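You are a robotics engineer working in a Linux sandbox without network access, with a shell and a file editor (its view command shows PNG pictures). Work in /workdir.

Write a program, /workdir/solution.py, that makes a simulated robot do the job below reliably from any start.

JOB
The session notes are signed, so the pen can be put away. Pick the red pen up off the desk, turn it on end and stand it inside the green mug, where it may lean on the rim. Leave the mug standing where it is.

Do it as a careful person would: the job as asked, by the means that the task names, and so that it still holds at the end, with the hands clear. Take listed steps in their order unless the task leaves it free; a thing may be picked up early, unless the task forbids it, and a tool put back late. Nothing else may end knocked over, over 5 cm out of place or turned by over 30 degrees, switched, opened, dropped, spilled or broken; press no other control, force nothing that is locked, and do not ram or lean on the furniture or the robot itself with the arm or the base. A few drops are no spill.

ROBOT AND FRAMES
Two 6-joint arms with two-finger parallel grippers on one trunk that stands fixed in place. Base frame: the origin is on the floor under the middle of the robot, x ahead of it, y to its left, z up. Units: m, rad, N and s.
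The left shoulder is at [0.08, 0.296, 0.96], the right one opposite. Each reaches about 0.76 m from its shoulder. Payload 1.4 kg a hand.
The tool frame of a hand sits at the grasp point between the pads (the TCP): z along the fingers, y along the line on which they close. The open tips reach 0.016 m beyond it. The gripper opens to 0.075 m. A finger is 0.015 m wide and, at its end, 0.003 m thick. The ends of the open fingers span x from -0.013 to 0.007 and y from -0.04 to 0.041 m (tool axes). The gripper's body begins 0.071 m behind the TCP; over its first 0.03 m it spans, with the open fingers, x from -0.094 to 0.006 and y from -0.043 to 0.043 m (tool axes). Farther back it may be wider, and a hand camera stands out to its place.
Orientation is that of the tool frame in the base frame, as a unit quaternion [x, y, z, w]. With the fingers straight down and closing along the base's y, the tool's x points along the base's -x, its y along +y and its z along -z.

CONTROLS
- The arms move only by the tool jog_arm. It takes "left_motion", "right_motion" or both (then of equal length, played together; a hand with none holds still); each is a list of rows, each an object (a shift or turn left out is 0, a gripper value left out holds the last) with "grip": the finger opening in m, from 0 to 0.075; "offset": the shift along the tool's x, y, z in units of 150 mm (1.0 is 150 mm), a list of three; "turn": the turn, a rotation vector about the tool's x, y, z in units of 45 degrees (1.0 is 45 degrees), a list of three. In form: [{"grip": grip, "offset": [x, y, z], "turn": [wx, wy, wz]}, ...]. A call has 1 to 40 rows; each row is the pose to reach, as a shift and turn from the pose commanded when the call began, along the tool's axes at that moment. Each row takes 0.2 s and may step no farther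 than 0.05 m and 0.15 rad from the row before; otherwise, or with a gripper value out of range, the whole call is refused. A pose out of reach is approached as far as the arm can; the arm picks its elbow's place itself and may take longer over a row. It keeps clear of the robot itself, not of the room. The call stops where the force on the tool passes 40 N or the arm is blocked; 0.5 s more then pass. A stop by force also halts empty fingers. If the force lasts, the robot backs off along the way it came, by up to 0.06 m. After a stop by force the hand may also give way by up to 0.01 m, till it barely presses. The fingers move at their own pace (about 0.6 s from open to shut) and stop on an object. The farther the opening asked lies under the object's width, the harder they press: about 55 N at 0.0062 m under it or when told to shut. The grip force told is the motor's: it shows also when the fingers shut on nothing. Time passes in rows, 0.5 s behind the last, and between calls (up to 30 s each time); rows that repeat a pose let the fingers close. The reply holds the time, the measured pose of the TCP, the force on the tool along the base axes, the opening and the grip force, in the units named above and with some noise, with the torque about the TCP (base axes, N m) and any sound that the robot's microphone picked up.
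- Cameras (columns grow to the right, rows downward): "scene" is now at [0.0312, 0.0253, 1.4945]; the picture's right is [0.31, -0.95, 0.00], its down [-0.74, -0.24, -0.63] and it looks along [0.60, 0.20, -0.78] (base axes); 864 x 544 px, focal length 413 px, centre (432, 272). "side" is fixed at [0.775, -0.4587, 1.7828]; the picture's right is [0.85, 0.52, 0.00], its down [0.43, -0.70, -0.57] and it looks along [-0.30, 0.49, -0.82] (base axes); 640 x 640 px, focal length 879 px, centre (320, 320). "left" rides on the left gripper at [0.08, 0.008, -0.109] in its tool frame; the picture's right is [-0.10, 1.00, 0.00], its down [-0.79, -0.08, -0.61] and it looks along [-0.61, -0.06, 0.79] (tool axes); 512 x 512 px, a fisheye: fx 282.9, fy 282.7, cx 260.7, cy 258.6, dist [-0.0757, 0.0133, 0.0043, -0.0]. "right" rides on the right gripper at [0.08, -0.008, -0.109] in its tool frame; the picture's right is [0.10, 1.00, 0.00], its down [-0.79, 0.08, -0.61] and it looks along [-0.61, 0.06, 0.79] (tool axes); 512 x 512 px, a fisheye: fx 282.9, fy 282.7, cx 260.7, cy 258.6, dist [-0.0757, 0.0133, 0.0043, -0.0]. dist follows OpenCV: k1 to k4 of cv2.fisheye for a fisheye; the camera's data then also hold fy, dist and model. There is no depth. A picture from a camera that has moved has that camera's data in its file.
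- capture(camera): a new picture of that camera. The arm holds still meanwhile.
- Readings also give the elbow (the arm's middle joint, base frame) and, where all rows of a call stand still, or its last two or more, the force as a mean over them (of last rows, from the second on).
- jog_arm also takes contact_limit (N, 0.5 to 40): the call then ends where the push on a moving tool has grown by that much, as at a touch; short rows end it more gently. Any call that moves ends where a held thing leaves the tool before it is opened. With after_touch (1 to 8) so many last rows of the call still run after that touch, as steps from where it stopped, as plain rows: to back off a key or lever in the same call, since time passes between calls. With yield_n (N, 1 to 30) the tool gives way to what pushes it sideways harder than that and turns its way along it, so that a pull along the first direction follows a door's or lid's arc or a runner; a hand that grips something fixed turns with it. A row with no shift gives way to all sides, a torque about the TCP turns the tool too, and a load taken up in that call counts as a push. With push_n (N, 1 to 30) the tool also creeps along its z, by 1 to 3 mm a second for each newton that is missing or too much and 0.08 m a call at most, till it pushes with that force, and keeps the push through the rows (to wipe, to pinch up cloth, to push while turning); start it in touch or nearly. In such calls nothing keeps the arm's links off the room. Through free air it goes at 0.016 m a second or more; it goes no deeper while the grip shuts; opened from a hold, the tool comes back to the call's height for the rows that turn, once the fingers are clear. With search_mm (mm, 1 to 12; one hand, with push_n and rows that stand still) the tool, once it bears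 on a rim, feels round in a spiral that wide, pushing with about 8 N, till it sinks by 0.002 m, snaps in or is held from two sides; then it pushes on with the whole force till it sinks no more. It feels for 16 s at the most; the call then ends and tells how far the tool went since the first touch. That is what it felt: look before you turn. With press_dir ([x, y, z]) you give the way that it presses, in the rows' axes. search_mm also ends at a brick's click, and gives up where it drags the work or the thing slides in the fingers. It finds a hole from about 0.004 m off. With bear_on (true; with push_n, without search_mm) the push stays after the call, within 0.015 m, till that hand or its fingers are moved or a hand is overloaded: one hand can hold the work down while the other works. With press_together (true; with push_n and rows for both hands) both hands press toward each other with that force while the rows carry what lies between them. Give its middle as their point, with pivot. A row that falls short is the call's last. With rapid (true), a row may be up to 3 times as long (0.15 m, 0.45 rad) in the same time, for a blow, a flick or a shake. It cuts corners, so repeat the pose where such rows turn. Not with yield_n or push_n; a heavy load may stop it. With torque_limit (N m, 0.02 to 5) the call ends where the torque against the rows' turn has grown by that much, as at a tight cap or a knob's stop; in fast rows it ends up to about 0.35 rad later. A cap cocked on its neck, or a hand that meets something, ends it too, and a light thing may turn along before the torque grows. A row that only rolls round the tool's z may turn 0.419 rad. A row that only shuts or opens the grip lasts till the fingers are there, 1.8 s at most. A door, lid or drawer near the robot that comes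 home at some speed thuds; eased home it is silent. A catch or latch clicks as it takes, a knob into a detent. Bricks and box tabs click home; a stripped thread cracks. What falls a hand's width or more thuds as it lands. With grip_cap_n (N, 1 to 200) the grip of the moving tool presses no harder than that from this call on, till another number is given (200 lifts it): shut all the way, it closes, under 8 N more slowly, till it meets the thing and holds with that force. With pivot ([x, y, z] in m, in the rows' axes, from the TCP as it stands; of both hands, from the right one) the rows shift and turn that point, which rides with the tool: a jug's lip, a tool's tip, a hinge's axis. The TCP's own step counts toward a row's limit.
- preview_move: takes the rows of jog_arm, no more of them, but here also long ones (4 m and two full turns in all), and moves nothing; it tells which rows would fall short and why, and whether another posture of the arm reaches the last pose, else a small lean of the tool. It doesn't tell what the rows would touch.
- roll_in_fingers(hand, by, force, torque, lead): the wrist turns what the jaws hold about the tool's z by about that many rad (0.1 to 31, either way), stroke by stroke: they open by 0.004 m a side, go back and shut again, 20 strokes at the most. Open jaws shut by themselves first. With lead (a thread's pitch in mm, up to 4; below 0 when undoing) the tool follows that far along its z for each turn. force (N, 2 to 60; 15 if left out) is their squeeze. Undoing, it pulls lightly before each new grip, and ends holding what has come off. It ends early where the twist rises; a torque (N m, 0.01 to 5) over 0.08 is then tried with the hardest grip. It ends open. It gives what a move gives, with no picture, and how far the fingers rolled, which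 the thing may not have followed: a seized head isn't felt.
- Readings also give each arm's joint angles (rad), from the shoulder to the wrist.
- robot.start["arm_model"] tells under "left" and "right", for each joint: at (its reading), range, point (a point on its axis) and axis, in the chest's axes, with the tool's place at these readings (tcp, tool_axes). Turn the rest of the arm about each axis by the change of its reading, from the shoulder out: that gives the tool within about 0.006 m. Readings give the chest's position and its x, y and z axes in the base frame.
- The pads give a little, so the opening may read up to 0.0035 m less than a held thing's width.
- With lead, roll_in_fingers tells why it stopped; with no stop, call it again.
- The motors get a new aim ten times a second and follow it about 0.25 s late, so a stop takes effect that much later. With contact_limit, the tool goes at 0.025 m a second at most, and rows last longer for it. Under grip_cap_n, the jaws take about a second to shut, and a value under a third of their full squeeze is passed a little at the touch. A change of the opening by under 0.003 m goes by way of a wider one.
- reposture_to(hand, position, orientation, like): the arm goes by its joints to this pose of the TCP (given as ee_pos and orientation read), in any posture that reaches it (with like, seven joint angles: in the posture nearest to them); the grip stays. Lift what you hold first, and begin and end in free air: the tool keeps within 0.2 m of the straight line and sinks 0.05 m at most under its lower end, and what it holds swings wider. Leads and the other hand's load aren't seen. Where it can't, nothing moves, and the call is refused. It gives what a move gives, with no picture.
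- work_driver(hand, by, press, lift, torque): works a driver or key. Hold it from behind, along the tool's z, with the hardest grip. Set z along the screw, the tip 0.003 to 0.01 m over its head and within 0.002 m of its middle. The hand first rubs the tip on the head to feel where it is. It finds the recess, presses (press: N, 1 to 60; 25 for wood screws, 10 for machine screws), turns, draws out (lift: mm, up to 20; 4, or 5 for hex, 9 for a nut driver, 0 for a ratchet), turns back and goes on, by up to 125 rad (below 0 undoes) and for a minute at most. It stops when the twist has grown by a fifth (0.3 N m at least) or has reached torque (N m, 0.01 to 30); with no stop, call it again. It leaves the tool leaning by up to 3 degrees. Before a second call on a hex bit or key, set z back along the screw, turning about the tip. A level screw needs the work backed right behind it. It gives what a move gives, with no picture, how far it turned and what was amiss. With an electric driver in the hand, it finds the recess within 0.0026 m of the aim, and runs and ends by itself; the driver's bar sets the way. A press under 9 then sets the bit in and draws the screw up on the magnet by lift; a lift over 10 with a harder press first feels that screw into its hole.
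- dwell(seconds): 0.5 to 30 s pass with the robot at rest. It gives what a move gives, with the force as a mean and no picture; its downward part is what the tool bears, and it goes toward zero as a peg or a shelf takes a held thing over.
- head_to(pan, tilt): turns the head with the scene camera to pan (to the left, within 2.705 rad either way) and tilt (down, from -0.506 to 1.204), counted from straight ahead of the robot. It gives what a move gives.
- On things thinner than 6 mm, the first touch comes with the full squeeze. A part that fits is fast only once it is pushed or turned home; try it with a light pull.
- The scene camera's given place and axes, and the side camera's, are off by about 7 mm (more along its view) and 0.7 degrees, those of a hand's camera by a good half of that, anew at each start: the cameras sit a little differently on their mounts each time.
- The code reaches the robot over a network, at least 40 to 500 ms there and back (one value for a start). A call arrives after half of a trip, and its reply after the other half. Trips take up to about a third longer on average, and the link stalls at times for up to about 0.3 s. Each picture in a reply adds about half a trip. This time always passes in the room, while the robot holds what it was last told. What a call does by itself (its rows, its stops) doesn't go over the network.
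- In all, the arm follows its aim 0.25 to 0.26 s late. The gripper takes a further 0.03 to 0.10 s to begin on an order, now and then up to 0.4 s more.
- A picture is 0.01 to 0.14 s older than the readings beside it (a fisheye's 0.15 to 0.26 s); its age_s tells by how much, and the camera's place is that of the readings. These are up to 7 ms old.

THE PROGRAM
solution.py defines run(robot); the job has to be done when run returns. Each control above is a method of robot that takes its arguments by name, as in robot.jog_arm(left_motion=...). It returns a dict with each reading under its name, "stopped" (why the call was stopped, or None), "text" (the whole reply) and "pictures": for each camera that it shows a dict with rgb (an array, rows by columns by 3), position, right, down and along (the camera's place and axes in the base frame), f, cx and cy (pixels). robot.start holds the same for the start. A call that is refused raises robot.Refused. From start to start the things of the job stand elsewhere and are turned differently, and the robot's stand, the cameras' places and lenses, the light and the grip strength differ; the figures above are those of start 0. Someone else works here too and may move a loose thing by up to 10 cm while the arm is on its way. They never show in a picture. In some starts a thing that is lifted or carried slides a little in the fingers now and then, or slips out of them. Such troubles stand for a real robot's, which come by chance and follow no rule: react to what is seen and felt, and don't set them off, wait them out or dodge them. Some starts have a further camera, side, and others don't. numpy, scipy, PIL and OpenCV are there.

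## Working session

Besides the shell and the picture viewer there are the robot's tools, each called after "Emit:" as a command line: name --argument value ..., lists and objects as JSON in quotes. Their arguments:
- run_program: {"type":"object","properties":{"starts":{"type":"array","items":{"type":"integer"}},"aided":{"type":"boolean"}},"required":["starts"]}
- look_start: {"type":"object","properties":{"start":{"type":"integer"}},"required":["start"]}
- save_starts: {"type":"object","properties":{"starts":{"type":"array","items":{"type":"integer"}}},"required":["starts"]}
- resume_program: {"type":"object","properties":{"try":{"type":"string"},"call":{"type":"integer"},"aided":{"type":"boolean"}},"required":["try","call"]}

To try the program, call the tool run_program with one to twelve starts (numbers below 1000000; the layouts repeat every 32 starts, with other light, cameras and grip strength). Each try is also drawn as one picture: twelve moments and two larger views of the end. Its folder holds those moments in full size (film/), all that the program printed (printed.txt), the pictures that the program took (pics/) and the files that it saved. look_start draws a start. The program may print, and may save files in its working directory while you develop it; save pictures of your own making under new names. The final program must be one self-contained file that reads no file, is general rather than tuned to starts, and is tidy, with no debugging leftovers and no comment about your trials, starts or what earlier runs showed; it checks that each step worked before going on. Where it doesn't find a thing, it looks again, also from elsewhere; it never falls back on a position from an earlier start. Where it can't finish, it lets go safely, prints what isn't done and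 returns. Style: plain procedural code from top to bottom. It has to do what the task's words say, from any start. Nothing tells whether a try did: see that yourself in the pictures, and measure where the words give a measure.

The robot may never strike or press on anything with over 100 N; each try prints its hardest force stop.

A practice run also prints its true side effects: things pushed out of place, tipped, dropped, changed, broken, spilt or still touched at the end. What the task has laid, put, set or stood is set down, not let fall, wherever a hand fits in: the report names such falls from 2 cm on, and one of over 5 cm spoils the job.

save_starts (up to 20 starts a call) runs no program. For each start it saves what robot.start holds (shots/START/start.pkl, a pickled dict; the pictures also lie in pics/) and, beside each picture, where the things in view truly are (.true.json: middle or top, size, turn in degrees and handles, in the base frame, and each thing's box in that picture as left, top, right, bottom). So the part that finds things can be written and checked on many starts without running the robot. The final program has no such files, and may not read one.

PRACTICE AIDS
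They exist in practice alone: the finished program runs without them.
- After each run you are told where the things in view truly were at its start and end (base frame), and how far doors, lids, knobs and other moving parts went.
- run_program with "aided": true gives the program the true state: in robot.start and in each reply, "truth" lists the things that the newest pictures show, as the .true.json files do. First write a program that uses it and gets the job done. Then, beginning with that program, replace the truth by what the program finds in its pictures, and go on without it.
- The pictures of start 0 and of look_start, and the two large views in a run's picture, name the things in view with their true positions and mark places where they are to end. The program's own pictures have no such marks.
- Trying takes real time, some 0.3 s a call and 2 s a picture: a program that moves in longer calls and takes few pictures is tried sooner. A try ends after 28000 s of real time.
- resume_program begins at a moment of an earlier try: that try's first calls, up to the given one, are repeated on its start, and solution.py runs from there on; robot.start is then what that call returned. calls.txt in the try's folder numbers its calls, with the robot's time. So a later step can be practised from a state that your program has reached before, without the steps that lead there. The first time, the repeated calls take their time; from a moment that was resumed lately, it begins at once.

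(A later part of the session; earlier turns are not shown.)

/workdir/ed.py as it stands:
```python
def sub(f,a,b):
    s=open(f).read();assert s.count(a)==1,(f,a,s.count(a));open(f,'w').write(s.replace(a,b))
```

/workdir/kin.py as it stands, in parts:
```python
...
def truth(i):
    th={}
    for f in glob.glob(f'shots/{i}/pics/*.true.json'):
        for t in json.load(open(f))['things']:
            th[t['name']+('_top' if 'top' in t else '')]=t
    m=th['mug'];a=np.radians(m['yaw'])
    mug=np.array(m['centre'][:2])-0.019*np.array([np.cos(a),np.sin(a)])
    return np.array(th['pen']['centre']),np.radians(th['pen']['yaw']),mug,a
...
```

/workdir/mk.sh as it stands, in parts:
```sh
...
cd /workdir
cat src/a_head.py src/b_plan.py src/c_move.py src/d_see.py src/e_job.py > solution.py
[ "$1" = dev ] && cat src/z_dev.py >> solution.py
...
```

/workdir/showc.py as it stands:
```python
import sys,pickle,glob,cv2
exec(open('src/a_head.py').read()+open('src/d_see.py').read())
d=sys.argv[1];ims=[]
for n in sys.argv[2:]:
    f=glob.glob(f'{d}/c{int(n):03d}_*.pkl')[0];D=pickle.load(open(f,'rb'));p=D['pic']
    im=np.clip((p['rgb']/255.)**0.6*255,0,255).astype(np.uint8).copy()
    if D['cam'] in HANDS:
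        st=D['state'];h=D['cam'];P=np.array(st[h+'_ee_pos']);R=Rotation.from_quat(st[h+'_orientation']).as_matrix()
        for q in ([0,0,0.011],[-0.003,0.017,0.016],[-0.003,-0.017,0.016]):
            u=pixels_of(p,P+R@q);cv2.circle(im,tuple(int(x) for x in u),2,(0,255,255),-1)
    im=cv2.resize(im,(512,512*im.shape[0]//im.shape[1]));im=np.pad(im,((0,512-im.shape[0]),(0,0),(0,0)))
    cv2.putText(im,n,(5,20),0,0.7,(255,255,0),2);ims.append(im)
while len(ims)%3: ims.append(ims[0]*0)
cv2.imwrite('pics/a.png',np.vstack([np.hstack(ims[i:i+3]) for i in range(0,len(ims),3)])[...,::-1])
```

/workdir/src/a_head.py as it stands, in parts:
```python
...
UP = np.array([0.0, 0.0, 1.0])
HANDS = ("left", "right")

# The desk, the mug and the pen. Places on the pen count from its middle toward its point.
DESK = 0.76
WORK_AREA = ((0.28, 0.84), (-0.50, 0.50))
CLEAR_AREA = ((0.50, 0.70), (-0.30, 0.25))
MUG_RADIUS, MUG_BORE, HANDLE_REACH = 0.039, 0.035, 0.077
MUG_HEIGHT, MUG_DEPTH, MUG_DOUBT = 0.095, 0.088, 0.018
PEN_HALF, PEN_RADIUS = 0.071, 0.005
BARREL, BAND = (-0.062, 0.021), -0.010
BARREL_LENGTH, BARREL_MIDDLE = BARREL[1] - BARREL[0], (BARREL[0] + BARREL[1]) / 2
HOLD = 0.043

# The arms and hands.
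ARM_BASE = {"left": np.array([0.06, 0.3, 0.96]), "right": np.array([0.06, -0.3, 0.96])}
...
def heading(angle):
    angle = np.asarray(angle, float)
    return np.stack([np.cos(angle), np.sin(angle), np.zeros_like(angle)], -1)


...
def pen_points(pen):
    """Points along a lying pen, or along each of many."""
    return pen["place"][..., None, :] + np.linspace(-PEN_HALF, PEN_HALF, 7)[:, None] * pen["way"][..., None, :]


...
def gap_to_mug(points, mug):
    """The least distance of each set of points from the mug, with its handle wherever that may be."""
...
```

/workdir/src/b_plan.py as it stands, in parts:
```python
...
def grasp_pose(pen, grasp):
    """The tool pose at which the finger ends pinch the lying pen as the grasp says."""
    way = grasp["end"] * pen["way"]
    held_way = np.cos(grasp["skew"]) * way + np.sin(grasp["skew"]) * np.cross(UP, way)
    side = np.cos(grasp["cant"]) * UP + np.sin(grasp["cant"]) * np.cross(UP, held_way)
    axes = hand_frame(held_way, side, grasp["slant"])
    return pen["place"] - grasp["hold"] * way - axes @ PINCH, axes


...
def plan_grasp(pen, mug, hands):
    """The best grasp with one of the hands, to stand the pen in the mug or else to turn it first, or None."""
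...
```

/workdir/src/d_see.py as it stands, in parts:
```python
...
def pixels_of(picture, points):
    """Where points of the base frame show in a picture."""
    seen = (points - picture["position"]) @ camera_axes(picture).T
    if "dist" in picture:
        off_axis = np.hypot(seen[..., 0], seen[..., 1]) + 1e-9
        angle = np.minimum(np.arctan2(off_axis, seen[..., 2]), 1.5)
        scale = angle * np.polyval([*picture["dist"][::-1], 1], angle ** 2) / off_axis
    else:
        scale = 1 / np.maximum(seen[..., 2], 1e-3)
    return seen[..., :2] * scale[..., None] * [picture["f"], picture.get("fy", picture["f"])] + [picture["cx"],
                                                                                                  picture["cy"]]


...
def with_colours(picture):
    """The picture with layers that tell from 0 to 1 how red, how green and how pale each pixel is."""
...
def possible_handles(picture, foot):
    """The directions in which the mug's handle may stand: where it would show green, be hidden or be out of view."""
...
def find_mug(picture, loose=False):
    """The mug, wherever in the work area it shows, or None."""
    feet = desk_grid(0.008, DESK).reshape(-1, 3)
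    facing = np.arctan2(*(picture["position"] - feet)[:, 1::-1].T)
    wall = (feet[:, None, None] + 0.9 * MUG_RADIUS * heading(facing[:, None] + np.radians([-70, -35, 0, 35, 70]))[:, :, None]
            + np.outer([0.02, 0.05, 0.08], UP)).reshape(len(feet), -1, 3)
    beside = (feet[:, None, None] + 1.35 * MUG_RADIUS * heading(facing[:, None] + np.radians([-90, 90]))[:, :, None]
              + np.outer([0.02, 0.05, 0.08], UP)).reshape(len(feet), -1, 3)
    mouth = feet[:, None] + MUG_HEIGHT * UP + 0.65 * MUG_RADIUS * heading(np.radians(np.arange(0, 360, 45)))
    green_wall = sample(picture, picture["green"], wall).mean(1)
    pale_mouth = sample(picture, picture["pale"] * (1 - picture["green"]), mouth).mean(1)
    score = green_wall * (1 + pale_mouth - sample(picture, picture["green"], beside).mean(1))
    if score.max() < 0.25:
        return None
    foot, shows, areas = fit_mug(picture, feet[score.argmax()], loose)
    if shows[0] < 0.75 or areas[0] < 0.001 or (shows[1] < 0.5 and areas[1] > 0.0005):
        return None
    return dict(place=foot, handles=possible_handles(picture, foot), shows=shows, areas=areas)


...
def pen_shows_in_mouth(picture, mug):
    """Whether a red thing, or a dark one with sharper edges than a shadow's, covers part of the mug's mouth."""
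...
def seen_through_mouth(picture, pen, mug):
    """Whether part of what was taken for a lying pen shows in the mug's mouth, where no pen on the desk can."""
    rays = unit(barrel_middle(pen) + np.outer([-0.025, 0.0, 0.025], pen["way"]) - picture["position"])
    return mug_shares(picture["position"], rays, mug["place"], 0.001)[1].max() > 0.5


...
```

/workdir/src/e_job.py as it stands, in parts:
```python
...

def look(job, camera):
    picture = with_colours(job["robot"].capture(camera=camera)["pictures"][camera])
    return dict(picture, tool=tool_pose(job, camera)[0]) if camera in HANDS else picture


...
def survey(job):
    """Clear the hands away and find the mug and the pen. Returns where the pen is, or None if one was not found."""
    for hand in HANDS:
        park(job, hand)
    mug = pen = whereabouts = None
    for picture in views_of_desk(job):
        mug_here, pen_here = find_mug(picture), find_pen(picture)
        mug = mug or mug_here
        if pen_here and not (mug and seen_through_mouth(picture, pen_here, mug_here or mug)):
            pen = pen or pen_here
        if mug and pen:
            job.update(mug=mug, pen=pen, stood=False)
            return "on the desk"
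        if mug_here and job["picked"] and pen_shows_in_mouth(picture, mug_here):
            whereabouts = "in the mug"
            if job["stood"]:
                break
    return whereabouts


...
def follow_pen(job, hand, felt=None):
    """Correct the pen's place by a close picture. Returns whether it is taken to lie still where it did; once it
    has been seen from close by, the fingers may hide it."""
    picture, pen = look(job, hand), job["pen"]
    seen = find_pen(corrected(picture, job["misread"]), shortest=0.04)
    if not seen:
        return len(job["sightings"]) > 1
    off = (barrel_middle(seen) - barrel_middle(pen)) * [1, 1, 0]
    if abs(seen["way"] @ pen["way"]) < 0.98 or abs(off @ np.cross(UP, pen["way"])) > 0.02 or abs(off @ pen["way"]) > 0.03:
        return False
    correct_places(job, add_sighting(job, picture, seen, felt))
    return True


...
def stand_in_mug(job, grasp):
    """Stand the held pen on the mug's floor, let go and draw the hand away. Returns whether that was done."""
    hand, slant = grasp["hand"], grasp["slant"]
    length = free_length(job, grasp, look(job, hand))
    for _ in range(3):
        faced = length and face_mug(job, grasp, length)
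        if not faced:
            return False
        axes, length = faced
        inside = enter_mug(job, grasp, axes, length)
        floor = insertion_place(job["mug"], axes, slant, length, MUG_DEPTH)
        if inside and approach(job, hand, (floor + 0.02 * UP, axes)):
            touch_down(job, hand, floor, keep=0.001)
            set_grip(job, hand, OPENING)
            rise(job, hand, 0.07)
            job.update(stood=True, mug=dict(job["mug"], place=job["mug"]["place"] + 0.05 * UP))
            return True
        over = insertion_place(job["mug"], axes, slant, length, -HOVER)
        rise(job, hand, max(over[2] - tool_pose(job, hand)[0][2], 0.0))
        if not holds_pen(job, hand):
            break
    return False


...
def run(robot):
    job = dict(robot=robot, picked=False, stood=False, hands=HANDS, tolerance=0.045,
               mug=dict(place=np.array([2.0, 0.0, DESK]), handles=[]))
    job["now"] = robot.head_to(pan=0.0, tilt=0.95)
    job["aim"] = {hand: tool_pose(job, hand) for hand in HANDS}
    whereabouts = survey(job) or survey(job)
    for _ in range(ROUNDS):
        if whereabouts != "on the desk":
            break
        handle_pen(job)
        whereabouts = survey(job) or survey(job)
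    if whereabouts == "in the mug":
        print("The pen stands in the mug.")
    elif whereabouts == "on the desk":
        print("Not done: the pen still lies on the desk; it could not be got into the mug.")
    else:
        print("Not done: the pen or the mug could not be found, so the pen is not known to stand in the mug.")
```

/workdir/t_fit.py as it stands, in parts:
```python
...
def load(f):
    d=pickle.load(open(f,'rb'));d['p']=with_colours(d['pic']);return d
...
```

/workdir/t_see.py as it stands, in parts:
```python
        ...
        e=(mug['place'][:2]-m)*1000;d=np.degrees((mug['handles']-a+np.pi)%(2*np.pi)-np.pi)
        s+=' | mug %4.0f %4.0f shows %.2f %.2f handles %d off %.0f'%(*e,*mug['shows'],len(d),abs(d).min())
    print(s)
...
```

```bash
cd /workdir && cat > t_ov.py <<'E'
import glob,pickle,sys
exec(open('src/a_head.py').read()+open('src/d_see.py').read())
np.set_printoptions(precision=2,suppress=True,linewidth=200)
for f in sorted(glob.glob('runs/015*/c0[0-3]*_survey.pkl')):
    d=pickle.load(open(f,'rb'))
    if d['cam'] not in HANDS: continue
    pic=with_colours(d['pic']);T=d['truth'];s=f[5:27]+' pen z %s'%(T['pen']['centre'][2] if 'pen' in T else '?')
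    for loose in (False,True):
        mug=find_mug(pic,loose)
        if mug and 'mug' in T:
            m=np.array(T['mug']['centre'])-0.019*heading(np.radians(T['mug']['yaw']));m[2]=DESK
            s+=' | %s %s %s'%(((mug['place']-m)*1000).round(),np.array(mug['shows']),pen_shows_in_mouth(pic,mug))
        else: s+=' | %s'%bool(mug)
    print(s)
E
timeout 500 python t_ov.py; python showc.py runs/015_start40 3 25 26 27 28 33
```

```text
015_start36/c003_left_ pen z 0.765 | [ 14. -23.   0.] [0.97 0.99] False | [ 8.  1. 17.] [0.96 0.99] False
015_start36/c015_left_ pen z 0.833 | [ 13. -23.   0.] [0.97 0.97] True | [ 8. -1. 16.] [0.96 0.97] True
015_start40/c003_left_ pen z 0.765 | False | False
015_start40/c004_right pen z 0.765 | False | False
015_start40/c005_left_ pen z 0.765 | [12. 25.  0.] [0.92 0.64] True | [ 16.   8. -10.] [0.96 0.68] True
015_start40/c010_left_ pen z 0.766 | False | False
015_start40/c011_right pen z 0.766 | False | False
015_start40/c012_left_ pen z 0.766 | [12. 26.  0.] [0.92 0.67] True | [ 16.  10. -10.] [0.96 0.7 ] True
015_start40/c025_left_ pen z 0.825 | False | False
015_start40/c026_right pen z 0.825 | False | False
015_start40/c027_left_ pen z 0.825 | False | [ 15.   7. -11.] [0.95 0.51] True
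015_start40/c028_right pen z 0.825 | False | False
015_start40/c031_left_ pen z 0.825 | False | False
015_start40/c032_right pen z 0.825 | False | False
015_start40/c033_left_ pen z 0.825 | [12. 28.  0.] [0.91 0.66] True | [ 16.   9. -10.] [0.96 0.68] True
015_start40/c037_left_ pen z 0.825 | False | False
015_start40/c038_right pen z 0.825 | False | False
015_start40/c039_left_ pen z 0.825 | [12. 26.  0.] [0.92 0.62] True | [15. 10. -9.] [0.96 0.65] True
015_start41/c003_left_ pen z 0.765 | [ -1. -36.   0.] [0.95 0.72] False | [ -6. -18.  15.] [0.95 0.76] False
015_start41/c008_left_ pen z 0.765 | [ -1. -36.   0.] [0.92 0.68] False | [ -6. -21.  13.] [0.92 0.73] False
015_start41/c016_left_ pen z 0.765 | [ -0. -36.   0.] [0.93 0.71] False | [ -6. -19.  14.] [0.93 0.75] False
015_start41/c028_left_ pen z 0.834 | [  1. -36.   0.] [0.92 0.63] True | [ -5. -20.  13.] [0.92 0.67] True
015_start42/c003_left_ pen z 0.765 | [-8. -4.  0.] [0.96 0.91] False | [-7. -5. -5.] [0.95 0.94] False
015_start42/c009_left_ pen z 0.766 | [-9. -3.  0.] [0.96 0.92] False | [-7. -5. -5.] [0.95 0.96] False
015_start42/c021_left_ pen z 0.826 | [-9. -3.  0.] [0.95 0.87] True | [-7. -5. -5.] [0.94 0.9 ] True
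```

View /workdir/pics/a.png

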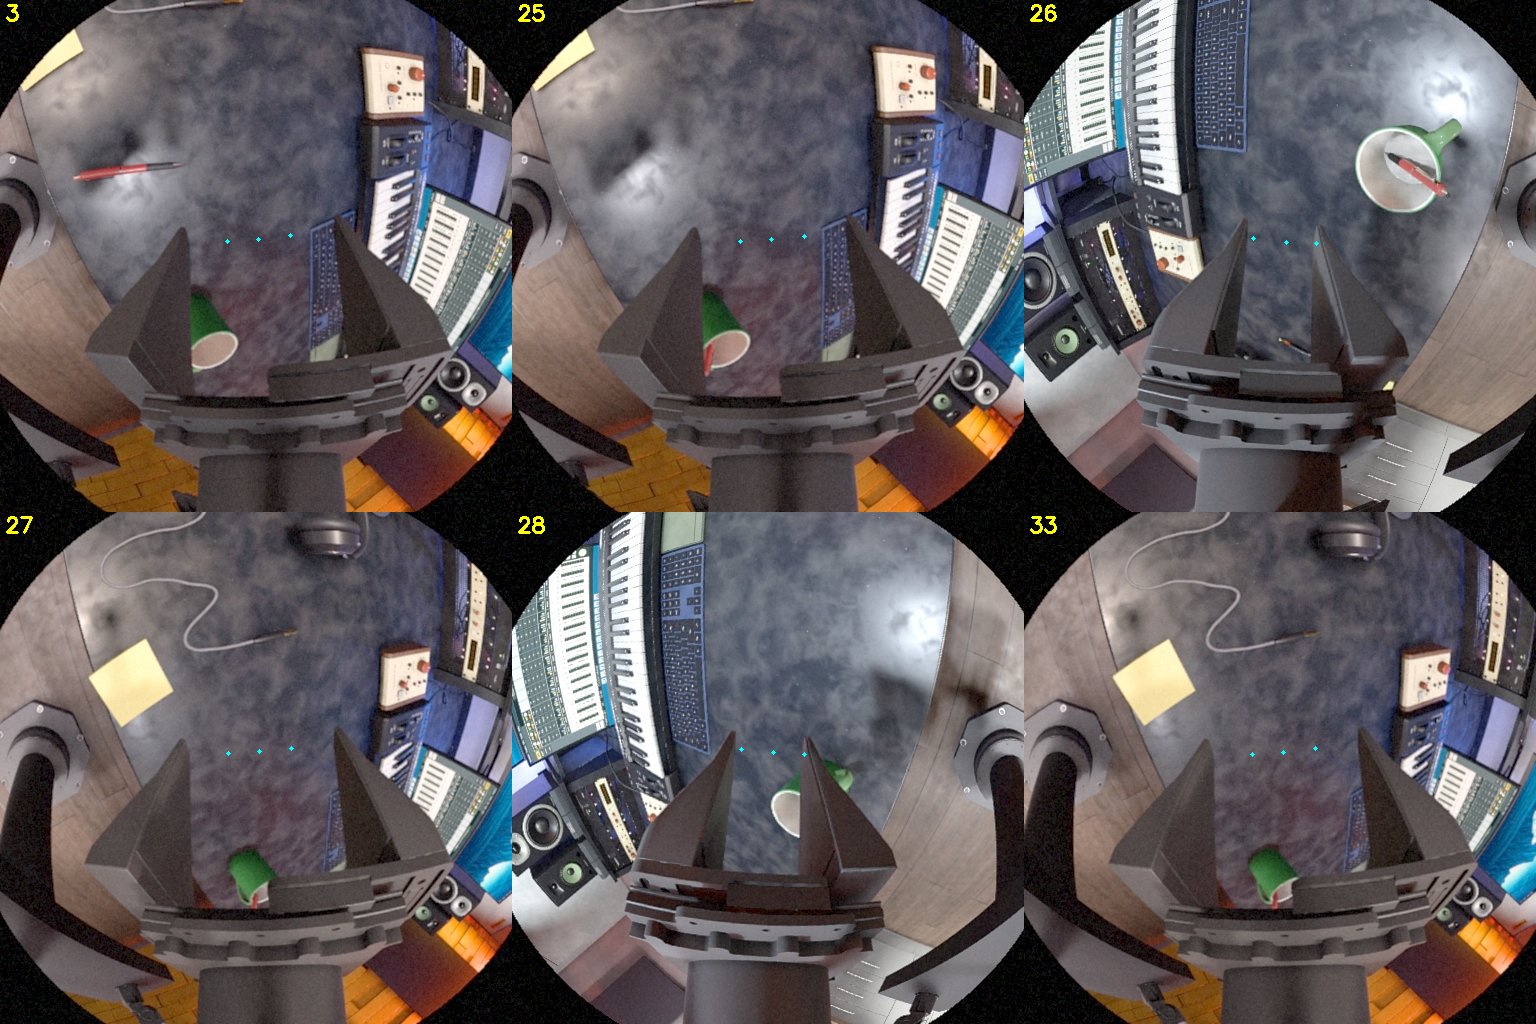

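```bash
cd /workdir && python - <<'E'
from ed import sub
sub('src/e_job.py','''    """Clear the hands away and find the mug and the pen. Returns where the pen is, or None if one was not found."""
''','''    """Clear the hands away and find the mug and the pen. Returns where the pen is, or None if one was not found.
    A pen that was stood in the mug counts as lying on the desk only in a picture that also shows the mug empty."""
''')
sub('src/e_job.py','''        mug = mug or mug_here
        if pen_here and not (mug and seen_through_mouth(picture, pen_here, mug_here or mug)):
            pen = pen or pen_here
        if mug and pen:
            job.update(mug=mug, pen=pen, stood=False)
            return "on the desk"
        if mug_here and job["picked"] and pen_shows_in_mouth(picture, mug_here):
            whereabouts = "in the mug"
            if job["stood"]:
                break
    return whereabouts
''','''        if job["picked"] and mug_here and pen_shows_in_mouth(picture, mug_here):
            if job["stood"]:
                return "in the mug"
            if "tool" not in picture:
                whereabouts = "in the mug"
        elif job["stood"] and not mug_here:
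            continue
        mug = mug or mug_here
        if pen_here and not (mug and seen_through_mouth(picture, pen_here, mug_here or mug)):
            pen = pen or pen_here
        if mug and pen:
            job.update(mug=mug, pen=pen, stood=False)
            return "on the desk"
    return whereabouts
''')
E
cat > t_moves.py <<'E'
import re,glob,numpy as np
np.set_printoptions(precision=0,suppress=True,linewidth=200)
for d in sorted(glob.glob('runs/009*')+glob.glob('runs/01[01245]*')):
    prev=None;mug=None
    for l in open(d+'/log.txt'):
        if 'set_grip' in l and re.search(r'w 0.0(0|1[0-5])',l): prev=None
        m=re.search(r'mug \[\s*(\S+)\s+([^\] ]+)\s*\]',l)
        if m and 'LOOK' in l: mug=np.array([float(m[1]),float(m[2])])
        m=re.search(r'LOOK (\d+) \w+\s+TRUE pen \[(.*?)\] yaw (\S+)',l)
        if m:
            p=np.array([float(x) for x in m[2].split(',')]);y=np.radians(float(m[3]))
            if p[2]>0.77: prev=None;continue
            if prev is not None and np.linalg.norm(p-prev[0])>0.02:
                pts=p[:2]+np.linspace(-.071,.071,9)[:,None]*[np.cos(y),np.sin(y)]
                print(d[5:],m[1],'move',(p-prev[0])[:2]*1000,'%.0f'%(np.linalg.norm(p-prev[0])*1000),'turn %.0f'%np.degrees(y-prev[1]),'to',p[:2]*1000,'gap to mug wall %.0f'%((np.linalg.norm(pts-mug,axis=1).min()-0.039)*1000) if mug is not None else '')
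            prev=p,y
E
python t_moves.py
```

```text
009_start24 4 move [-65. -14.] 66 turn -1 to [558. -17.] gap to mug wall 49
009_start8 3 move [40. 82.] 91 turn 9 to [555. 201.] gap to mug wall 296
010_start14 4 move [-41. -39.] 57 turn 2 to [452.  54.] gap to mug wall 164
010_start19 3 move [27. 66.] 71 turn -2 to [480. 126.] gap to mug wall 108
010_start21 4 move [ 7. 85.] 85 turn 1 to [498.  89.] gap to mug wall 159
010_start8 4 move [ -7. -66.] 66 turn -6 to [508.  53.] gap to mug wall 126
011_start31 3 move [ 0. 60.] 60 turn 2 to [607.  86.] gap to mug wall 141
012_start25 8 move [-41.  65.] 77 turn 0 to [458. 122.] gap to mug wall 164
012_start26 3 move [-44. -77.] 89 turn -2 to [470. -43.] gap to mug wall 201
012_start26 8 move [-12.  18.] 22 turn 1 to [458. -25.] gap to mug wall 224
012_start31 3 move [21. 44.] 49 turn 7 to [628.  70.] gap to mug wall 139
012_start63 8 move [30. 42.] 52 turn 0 to [594. 125.] gap to mug wall 129
014_start25 9 move [-29. -25.] 38 turn 0 to [467.  32.] gap to mug wall 89
014_start25 10 move [-29. -26.] 39 turn -7 to [438.   6.] gap to mug wall 45
014_start33 4 move [ 22. -46.] 51 turn 1 to [ 516. -171.] gap to mug wall 59
014_start36 4 move [ 47. -50.] 69 turn 0 to [446. -91.] gap to mug wall 62
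015_start40 7 move [-13. -55.] 57 turn -13 to [502.  64.] gap to mug wall 127
015_start41 5 move [-12. -55.] 56 turn 0 to [413. 103.] gap to mug wall 232
015_start42 6 move [ 20. -50.] 54 turn -4 to [436.  78.] gap to mug wall 90
```

```bash
cd /workdir && cat > t_loop.py <<'E'
import sys,time
exec(open('src/a_head.py').read()+open('src/b_plan.py').read())
from kin import truth
np.set_printoptions(precision=3,suppress=True,linewidth=200)
rng=np.random.default_rng(int(sys.argv[1]));t0=time.time();counts=[]
while time.time()-t0<float(sys.argv[2]):
    i=rng.integers(32);p,yaw,m,a=truth(i)
    mug=dict(place=np.array([*m,DESK]),handles=np.array([a-0.15,a+0.15]))
    pen=dict(place=np.array([*p[:2],0.765])+rng.uniform(.05,.1)*heading(rng.uniform(0,7)),way=heading(yaw+rng.normal(0,.1)))
    if gap_to_mug(pen_points(pen),mug)<0.015 or pen['place'][0]<0.38: continue
    first=pen;log=''
    for k in range(6):
        off=np.append(rng.normal(0,.009,2),0)
        g=plan_grasp(dict(pen,place=pen['place']+off),dict(mug,place=mug['place']+off+np.append(rng.normal(0,.003,2),0)),HANDS)
        if not g: log+='N';continue
        if 'move' not in g: log+='D';break
        log+='L';pen=dict(place=pen['place']+g['move']+np.append(rng.normal(0,.008,2),0),way=heading(np.arctan2(g['new_way'][1],g['new_way'][0])+rng.normal(0,.06)))
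    counts.append(log)
    if len(log)>3 or 'N' in log: print(i,log,'pen',first['place'][:2],'yaw %.0f'%np.degrees(np.arctan2(first['way'][1],first['way'][0])),'mug',m,'handle %.0f'%np.degrees(a),'gap %.3f'%gap_to_mug(pen_points(first),mug),flush=True)
import collections;print(collections.Counter(counts))
E
export OMP_NUM_THREADS=1 OPENBLAS_NUM_THREADS=1; (timeout 560 python t_loop.py 1 480 > mc1.txt &) ; timeout 560 python t_loop.py 2 480 > mc2.txt; sleep 15; cat mc1.txt mc2.txt
```

```text
24 NNNNNN pen [0.719 0.01 ] yaw 33 mug [ 0.581 -0.102] handle -26 gap 0.068
24 NNNNNN pen [ 0.703 -0.028] yaw 13 mug [ 0.581 -0.102] handle -26 gap 0.039
Counter({'D': 138, 'LD': 113, 'LLD': 4, 'NNNNNN': 2})
24 NNNNNN pen [0.72  0.003] yaw 14 mug [ 0.581 -0.102] handle -26 gap 0.073
24 NNNNLD pen [0.706 0.015] yaw 15 mug [ 0.581 -0.102] handle -26 gap 0.074
Counter({'D': 172, 'LD': 112, 'LLD': 4, 'NNNNNN': 1, 'NNNNLD': 1})
```

```bash
cd /workdir && python - <<'E'
from ed import sub
sub('src/d_see.py','    return dict(place=foot, handles=possible_handles(picture, foot), shows=shows, areas=areas)','    return dict(place=foot, handles=possible_handles(picture, foot))')
sub('src/d_see.py','''    facing = np.arctan2(*(picture["position"] - feet)[:, 1::-1].T)
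    wall = (feet[:, None, None] + 0.9 * MUG_RADIUS * heading(facing[:, None] + np.radians([-70, -35, 0, 35, 70]))[:, :, None]
            + np.outer([0.02, 0.05, 0.08], UP)).reshape(len(feet), -1, 3)
    beside = (feet[:, None, None] + 1.35 * MUG_RADIUS * heading(facing[:, None] + np.radians([-90, 90]))[:, :, None]
              + np.outer([0.02, 0.05, 0.08], UP)).reshape(len(feet), -1, 3)
''','''    facing = np.arctan2(*(picture["position"] - feet)[:, 1::-1].T)[:, None, None]
    axis = feet[:, None, None] + np.outer([0.02, 0.05, 0.08], UP)[:, None]
    wall = (axis + 0.9 * MUG_RADIUS * heading(facing + np.radians([-70, -35, 0, 35, 70]))).reshape(len(feet), -1, 3)
    beside = (axis + 1.35 * MUG_RADIUS * heading(facing + np.radians([-90, 90]))).reshape(len(feet), -1, 3)
''')
sub('src/d_see.py','''    return seen[..., :2] * scale[..., None] * [picture["f"], picture.get("fy", picture["f"])] + [picture["cx"],
                                                                                                  picture["cy"]]
''','''    focal = [picture["f"], picture.get("fy", picture["f"])]
    return seen[..., :2] * scale[..., None] * focal + [picture["cx"], picture["cy"]]
''')
sub('src/e_job.py','''    if abs(seen["way"] @ pen["way"]) < 0.98 or abs(off @ np.cross(UP, pen["way"])) > 0.02 or abs(off @ pen["way"]) > 0.03:
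''','''    across, along = abs(off @ np.cross(UP, pen["way"])), abs(off @ pen["way"])
    if abs(seen["way"] @ pen["way"]) < 0.98 or across > 0.02 or along > 0.03:
''')
sub('src/e_job.py','''    job = dict(robot=robot, picked=False, stood=False, hands=HANDS, tolerance=0.045,
               mug=dict(place=np.array([2.0, 0.0, DESK]), handles=[]))
''','''    job = dict(robot=robot, mug=UNSEEN_MUG, picked=False, stood=False, hands=HANDS, tolerance=0.045)
''')
sub('src/a_head.py','''PEN_HALF, PEN_RADIUS = 0.071, 0.005
''','''UNSEEN_MUG = dict(place=np.array([2.0, 0.0, DESK]), handles=[])
PEN_HALF, PEN_RADIUS = 0.071, 0.005
''')
E
./mk.sh; awk 'length>120{print FILENAME": "FNR": "length}' solution.py; python -m pyflakes solution.py 2>&1 | head; python - <<'E'
import ast,re,collections
s=open('/workdir/solution.py').read();t=ast.parse(s)
names=[n.name for n in t.body if isinstance(n,ast.FunctionDef)]+[x.id for n in t.body if isinstance(n,ast.Assign) for x in ast.walk(n.targets[0]) if isinstance(x,ast.Name)]
print([n for n in names if len(re.findall(r'\b'+n+r'\b',s))<2])
print(re.findall(r'\n{4,}',s), repr(s[-30:]))
E
grep -n "^# ---" -B3 solution.py | cat -A | cut -c1-60
```

```text
python3.13: No module named pyflakes
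['run']
[] ' known to stand in the mug.")\n'
41-ROUNDS = 10$
42-$
43-$
44:# -------------------------------------------------------
--$
154-    return gap.min(-1)$
155-$
156-$
157:# ------------------------------------------------------
--$
319-    return path$
320-$
321-$
322:# ------------------------------------------------------
--$
423-    jog(job, hand, plan_path(hand, job["aim"][hand], (PA
424-$
425-$
426:# ------------------------------------------------------
--$
706-    return green[wall].mean() > 0.5 and (mouth.sum() < 3
707-$
708-$
709:# ------------------------------------------------------
```

```bash
cd /workdir && python - <<'E'
from ed import sub
sub('src/a_head.py','''# The desk, the mug and the pen. Places on the pen count from its middle toward its point.
DESK = 0.76
WORK_AREA = ((0.28, 0.84), (-0.50, 0.50))
CLEAR_AREA = ((0.50, 0.70), (-0.30, 0.25))
MUG_RADIUS, MUG_BORE, HANDLE_REACH = 0.039, 0.035, 0.077
MUG_HEIGHT, MUG_DEPTH, MUG_DOUBT = 0.095, 0.088, 0.018
UNSEEN_MUG = dict(place=np.array([2.0, 0.0, DESK]), handles=[])
PEN_HALF, PEN_RADIUS = 0.071, 0.005
BARREL, BAND = (-0.062, 0.021), -0.010
BARREL_LENGTH, BARREL_MIDDLE = BARREL[1] - BARREL[0], (BARREL[0] + BARREL[1]) / 2
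HOLD = 0.043
''','''# The desk: its height, the part that is searched and the part on which the pen may be laid down.
DESK = 0.76
WORK_AREA = ((0.28, 0.84), (-0.50, 0.50))
CLEAR_AREA = ((0.50, 0.70), (-0.30, 0.25))

# The mug. Till it has been seen, paths are planned as if it stood out of reach.
MUG_RADIUS, MUG_BORE, HANDLE_REACH = 0.039, 0.035, 0.077
MUG_HEIGHT, MUG_DEPTH, MUG_DOUBT = 0.095, 0.088, 0.018
UNSEEN_MUG = dict(place=np.array([2.0, 0.0, DESK]), handles=[])

# The pen. Its red barrel and the band on it are placed from its middle toward its point; it is pinched HOLD off
# its middle.
PEN_HALF, PEN_RADIUS = 0.071, 0.005
BARREL, BAND = (-0.062, 0.021), -0.010
BARREL_LENGTH, BARREL_MIDDLE = BARREL[1] - BARREL[0], (BARREL[0] + BARREL[1]) / 2
HOLD = 0.043
''')
sub('src/b_plan.py','''    """The tool pose at which the finger ends pinch the lying pen as the grasp says."""
''','''    """The tool pose at which the finger ends pinch the lying pen as the grasp says: end is the way along the pen in
    which it runs out of the hand, hold how far behind its middle it is pinched, cant the hand's lean to the side
    and skew the hand's turn against the pen."""
''')
sub('src/e_job.py','''            job.update(stood=True, mug=dict(job["mug"], place=job["mug"]["place"] + 0.05 * UP))
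''','''            # From here on paths have to clear the pen that stands out of the mug.
            job.update(stood=True, mug=dict(job["mug"], place=job["mug"]["place"] + 0.05 * UP))
''')
sub('src/e_job.py','''def look(job, camera):
''','''def look(job, camera):
    """A new picture with its colour layers; that of a hand's camera also holds the tool's place."""
''')
E
sed -i "s/ shows %.2f %.2f handles %d off %.0f'%(\*e,\*mug\['shows'\],/ handles %d off %.0f'%(*e,/" t_see.py; timeout 200 python t_see.py side | head -8; timeout 300 python t_surv.py runs/012* runs/014*; ./mk.sh; awk 'length>120' solution.py; wc -l solution.py
```

```text
 0 pen    1    4 yaw -0.2 ok  sure 2.4 | mug    0    3 handles 1 off 2
 1 pen    2   -3 yaw  0.1 ok  sure 3.6 | mug   -2   -6 handles 1 off 0
 2 pen   -5    2 yaw  0.4 ok  sure 4.0 | mug   -6    1 handles 1 off 5
 3 pen    6   -9 yaw  1.5 ok  sure 5.0 | mug    3  -11 handles 1 off 5
 4 pen   -7    2 yaw  1.3 ok  sure 2.8 | mug   -4   -1 handles 2 off 4
 5 pen   -1    2 yaw -2.0 ok  sure 2.5 | mug    1   -1 handles 1 off 3
 6 pen   -9    1 yaw  1.4 ok  sure 2.6 | mug  -12   -4 handles 1 off 56
 7 pen  -20    6 yaw -1.8 ok  sure 1.0 | mug  -19   -1 handles 3 off 5
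62
995 solution.py
```

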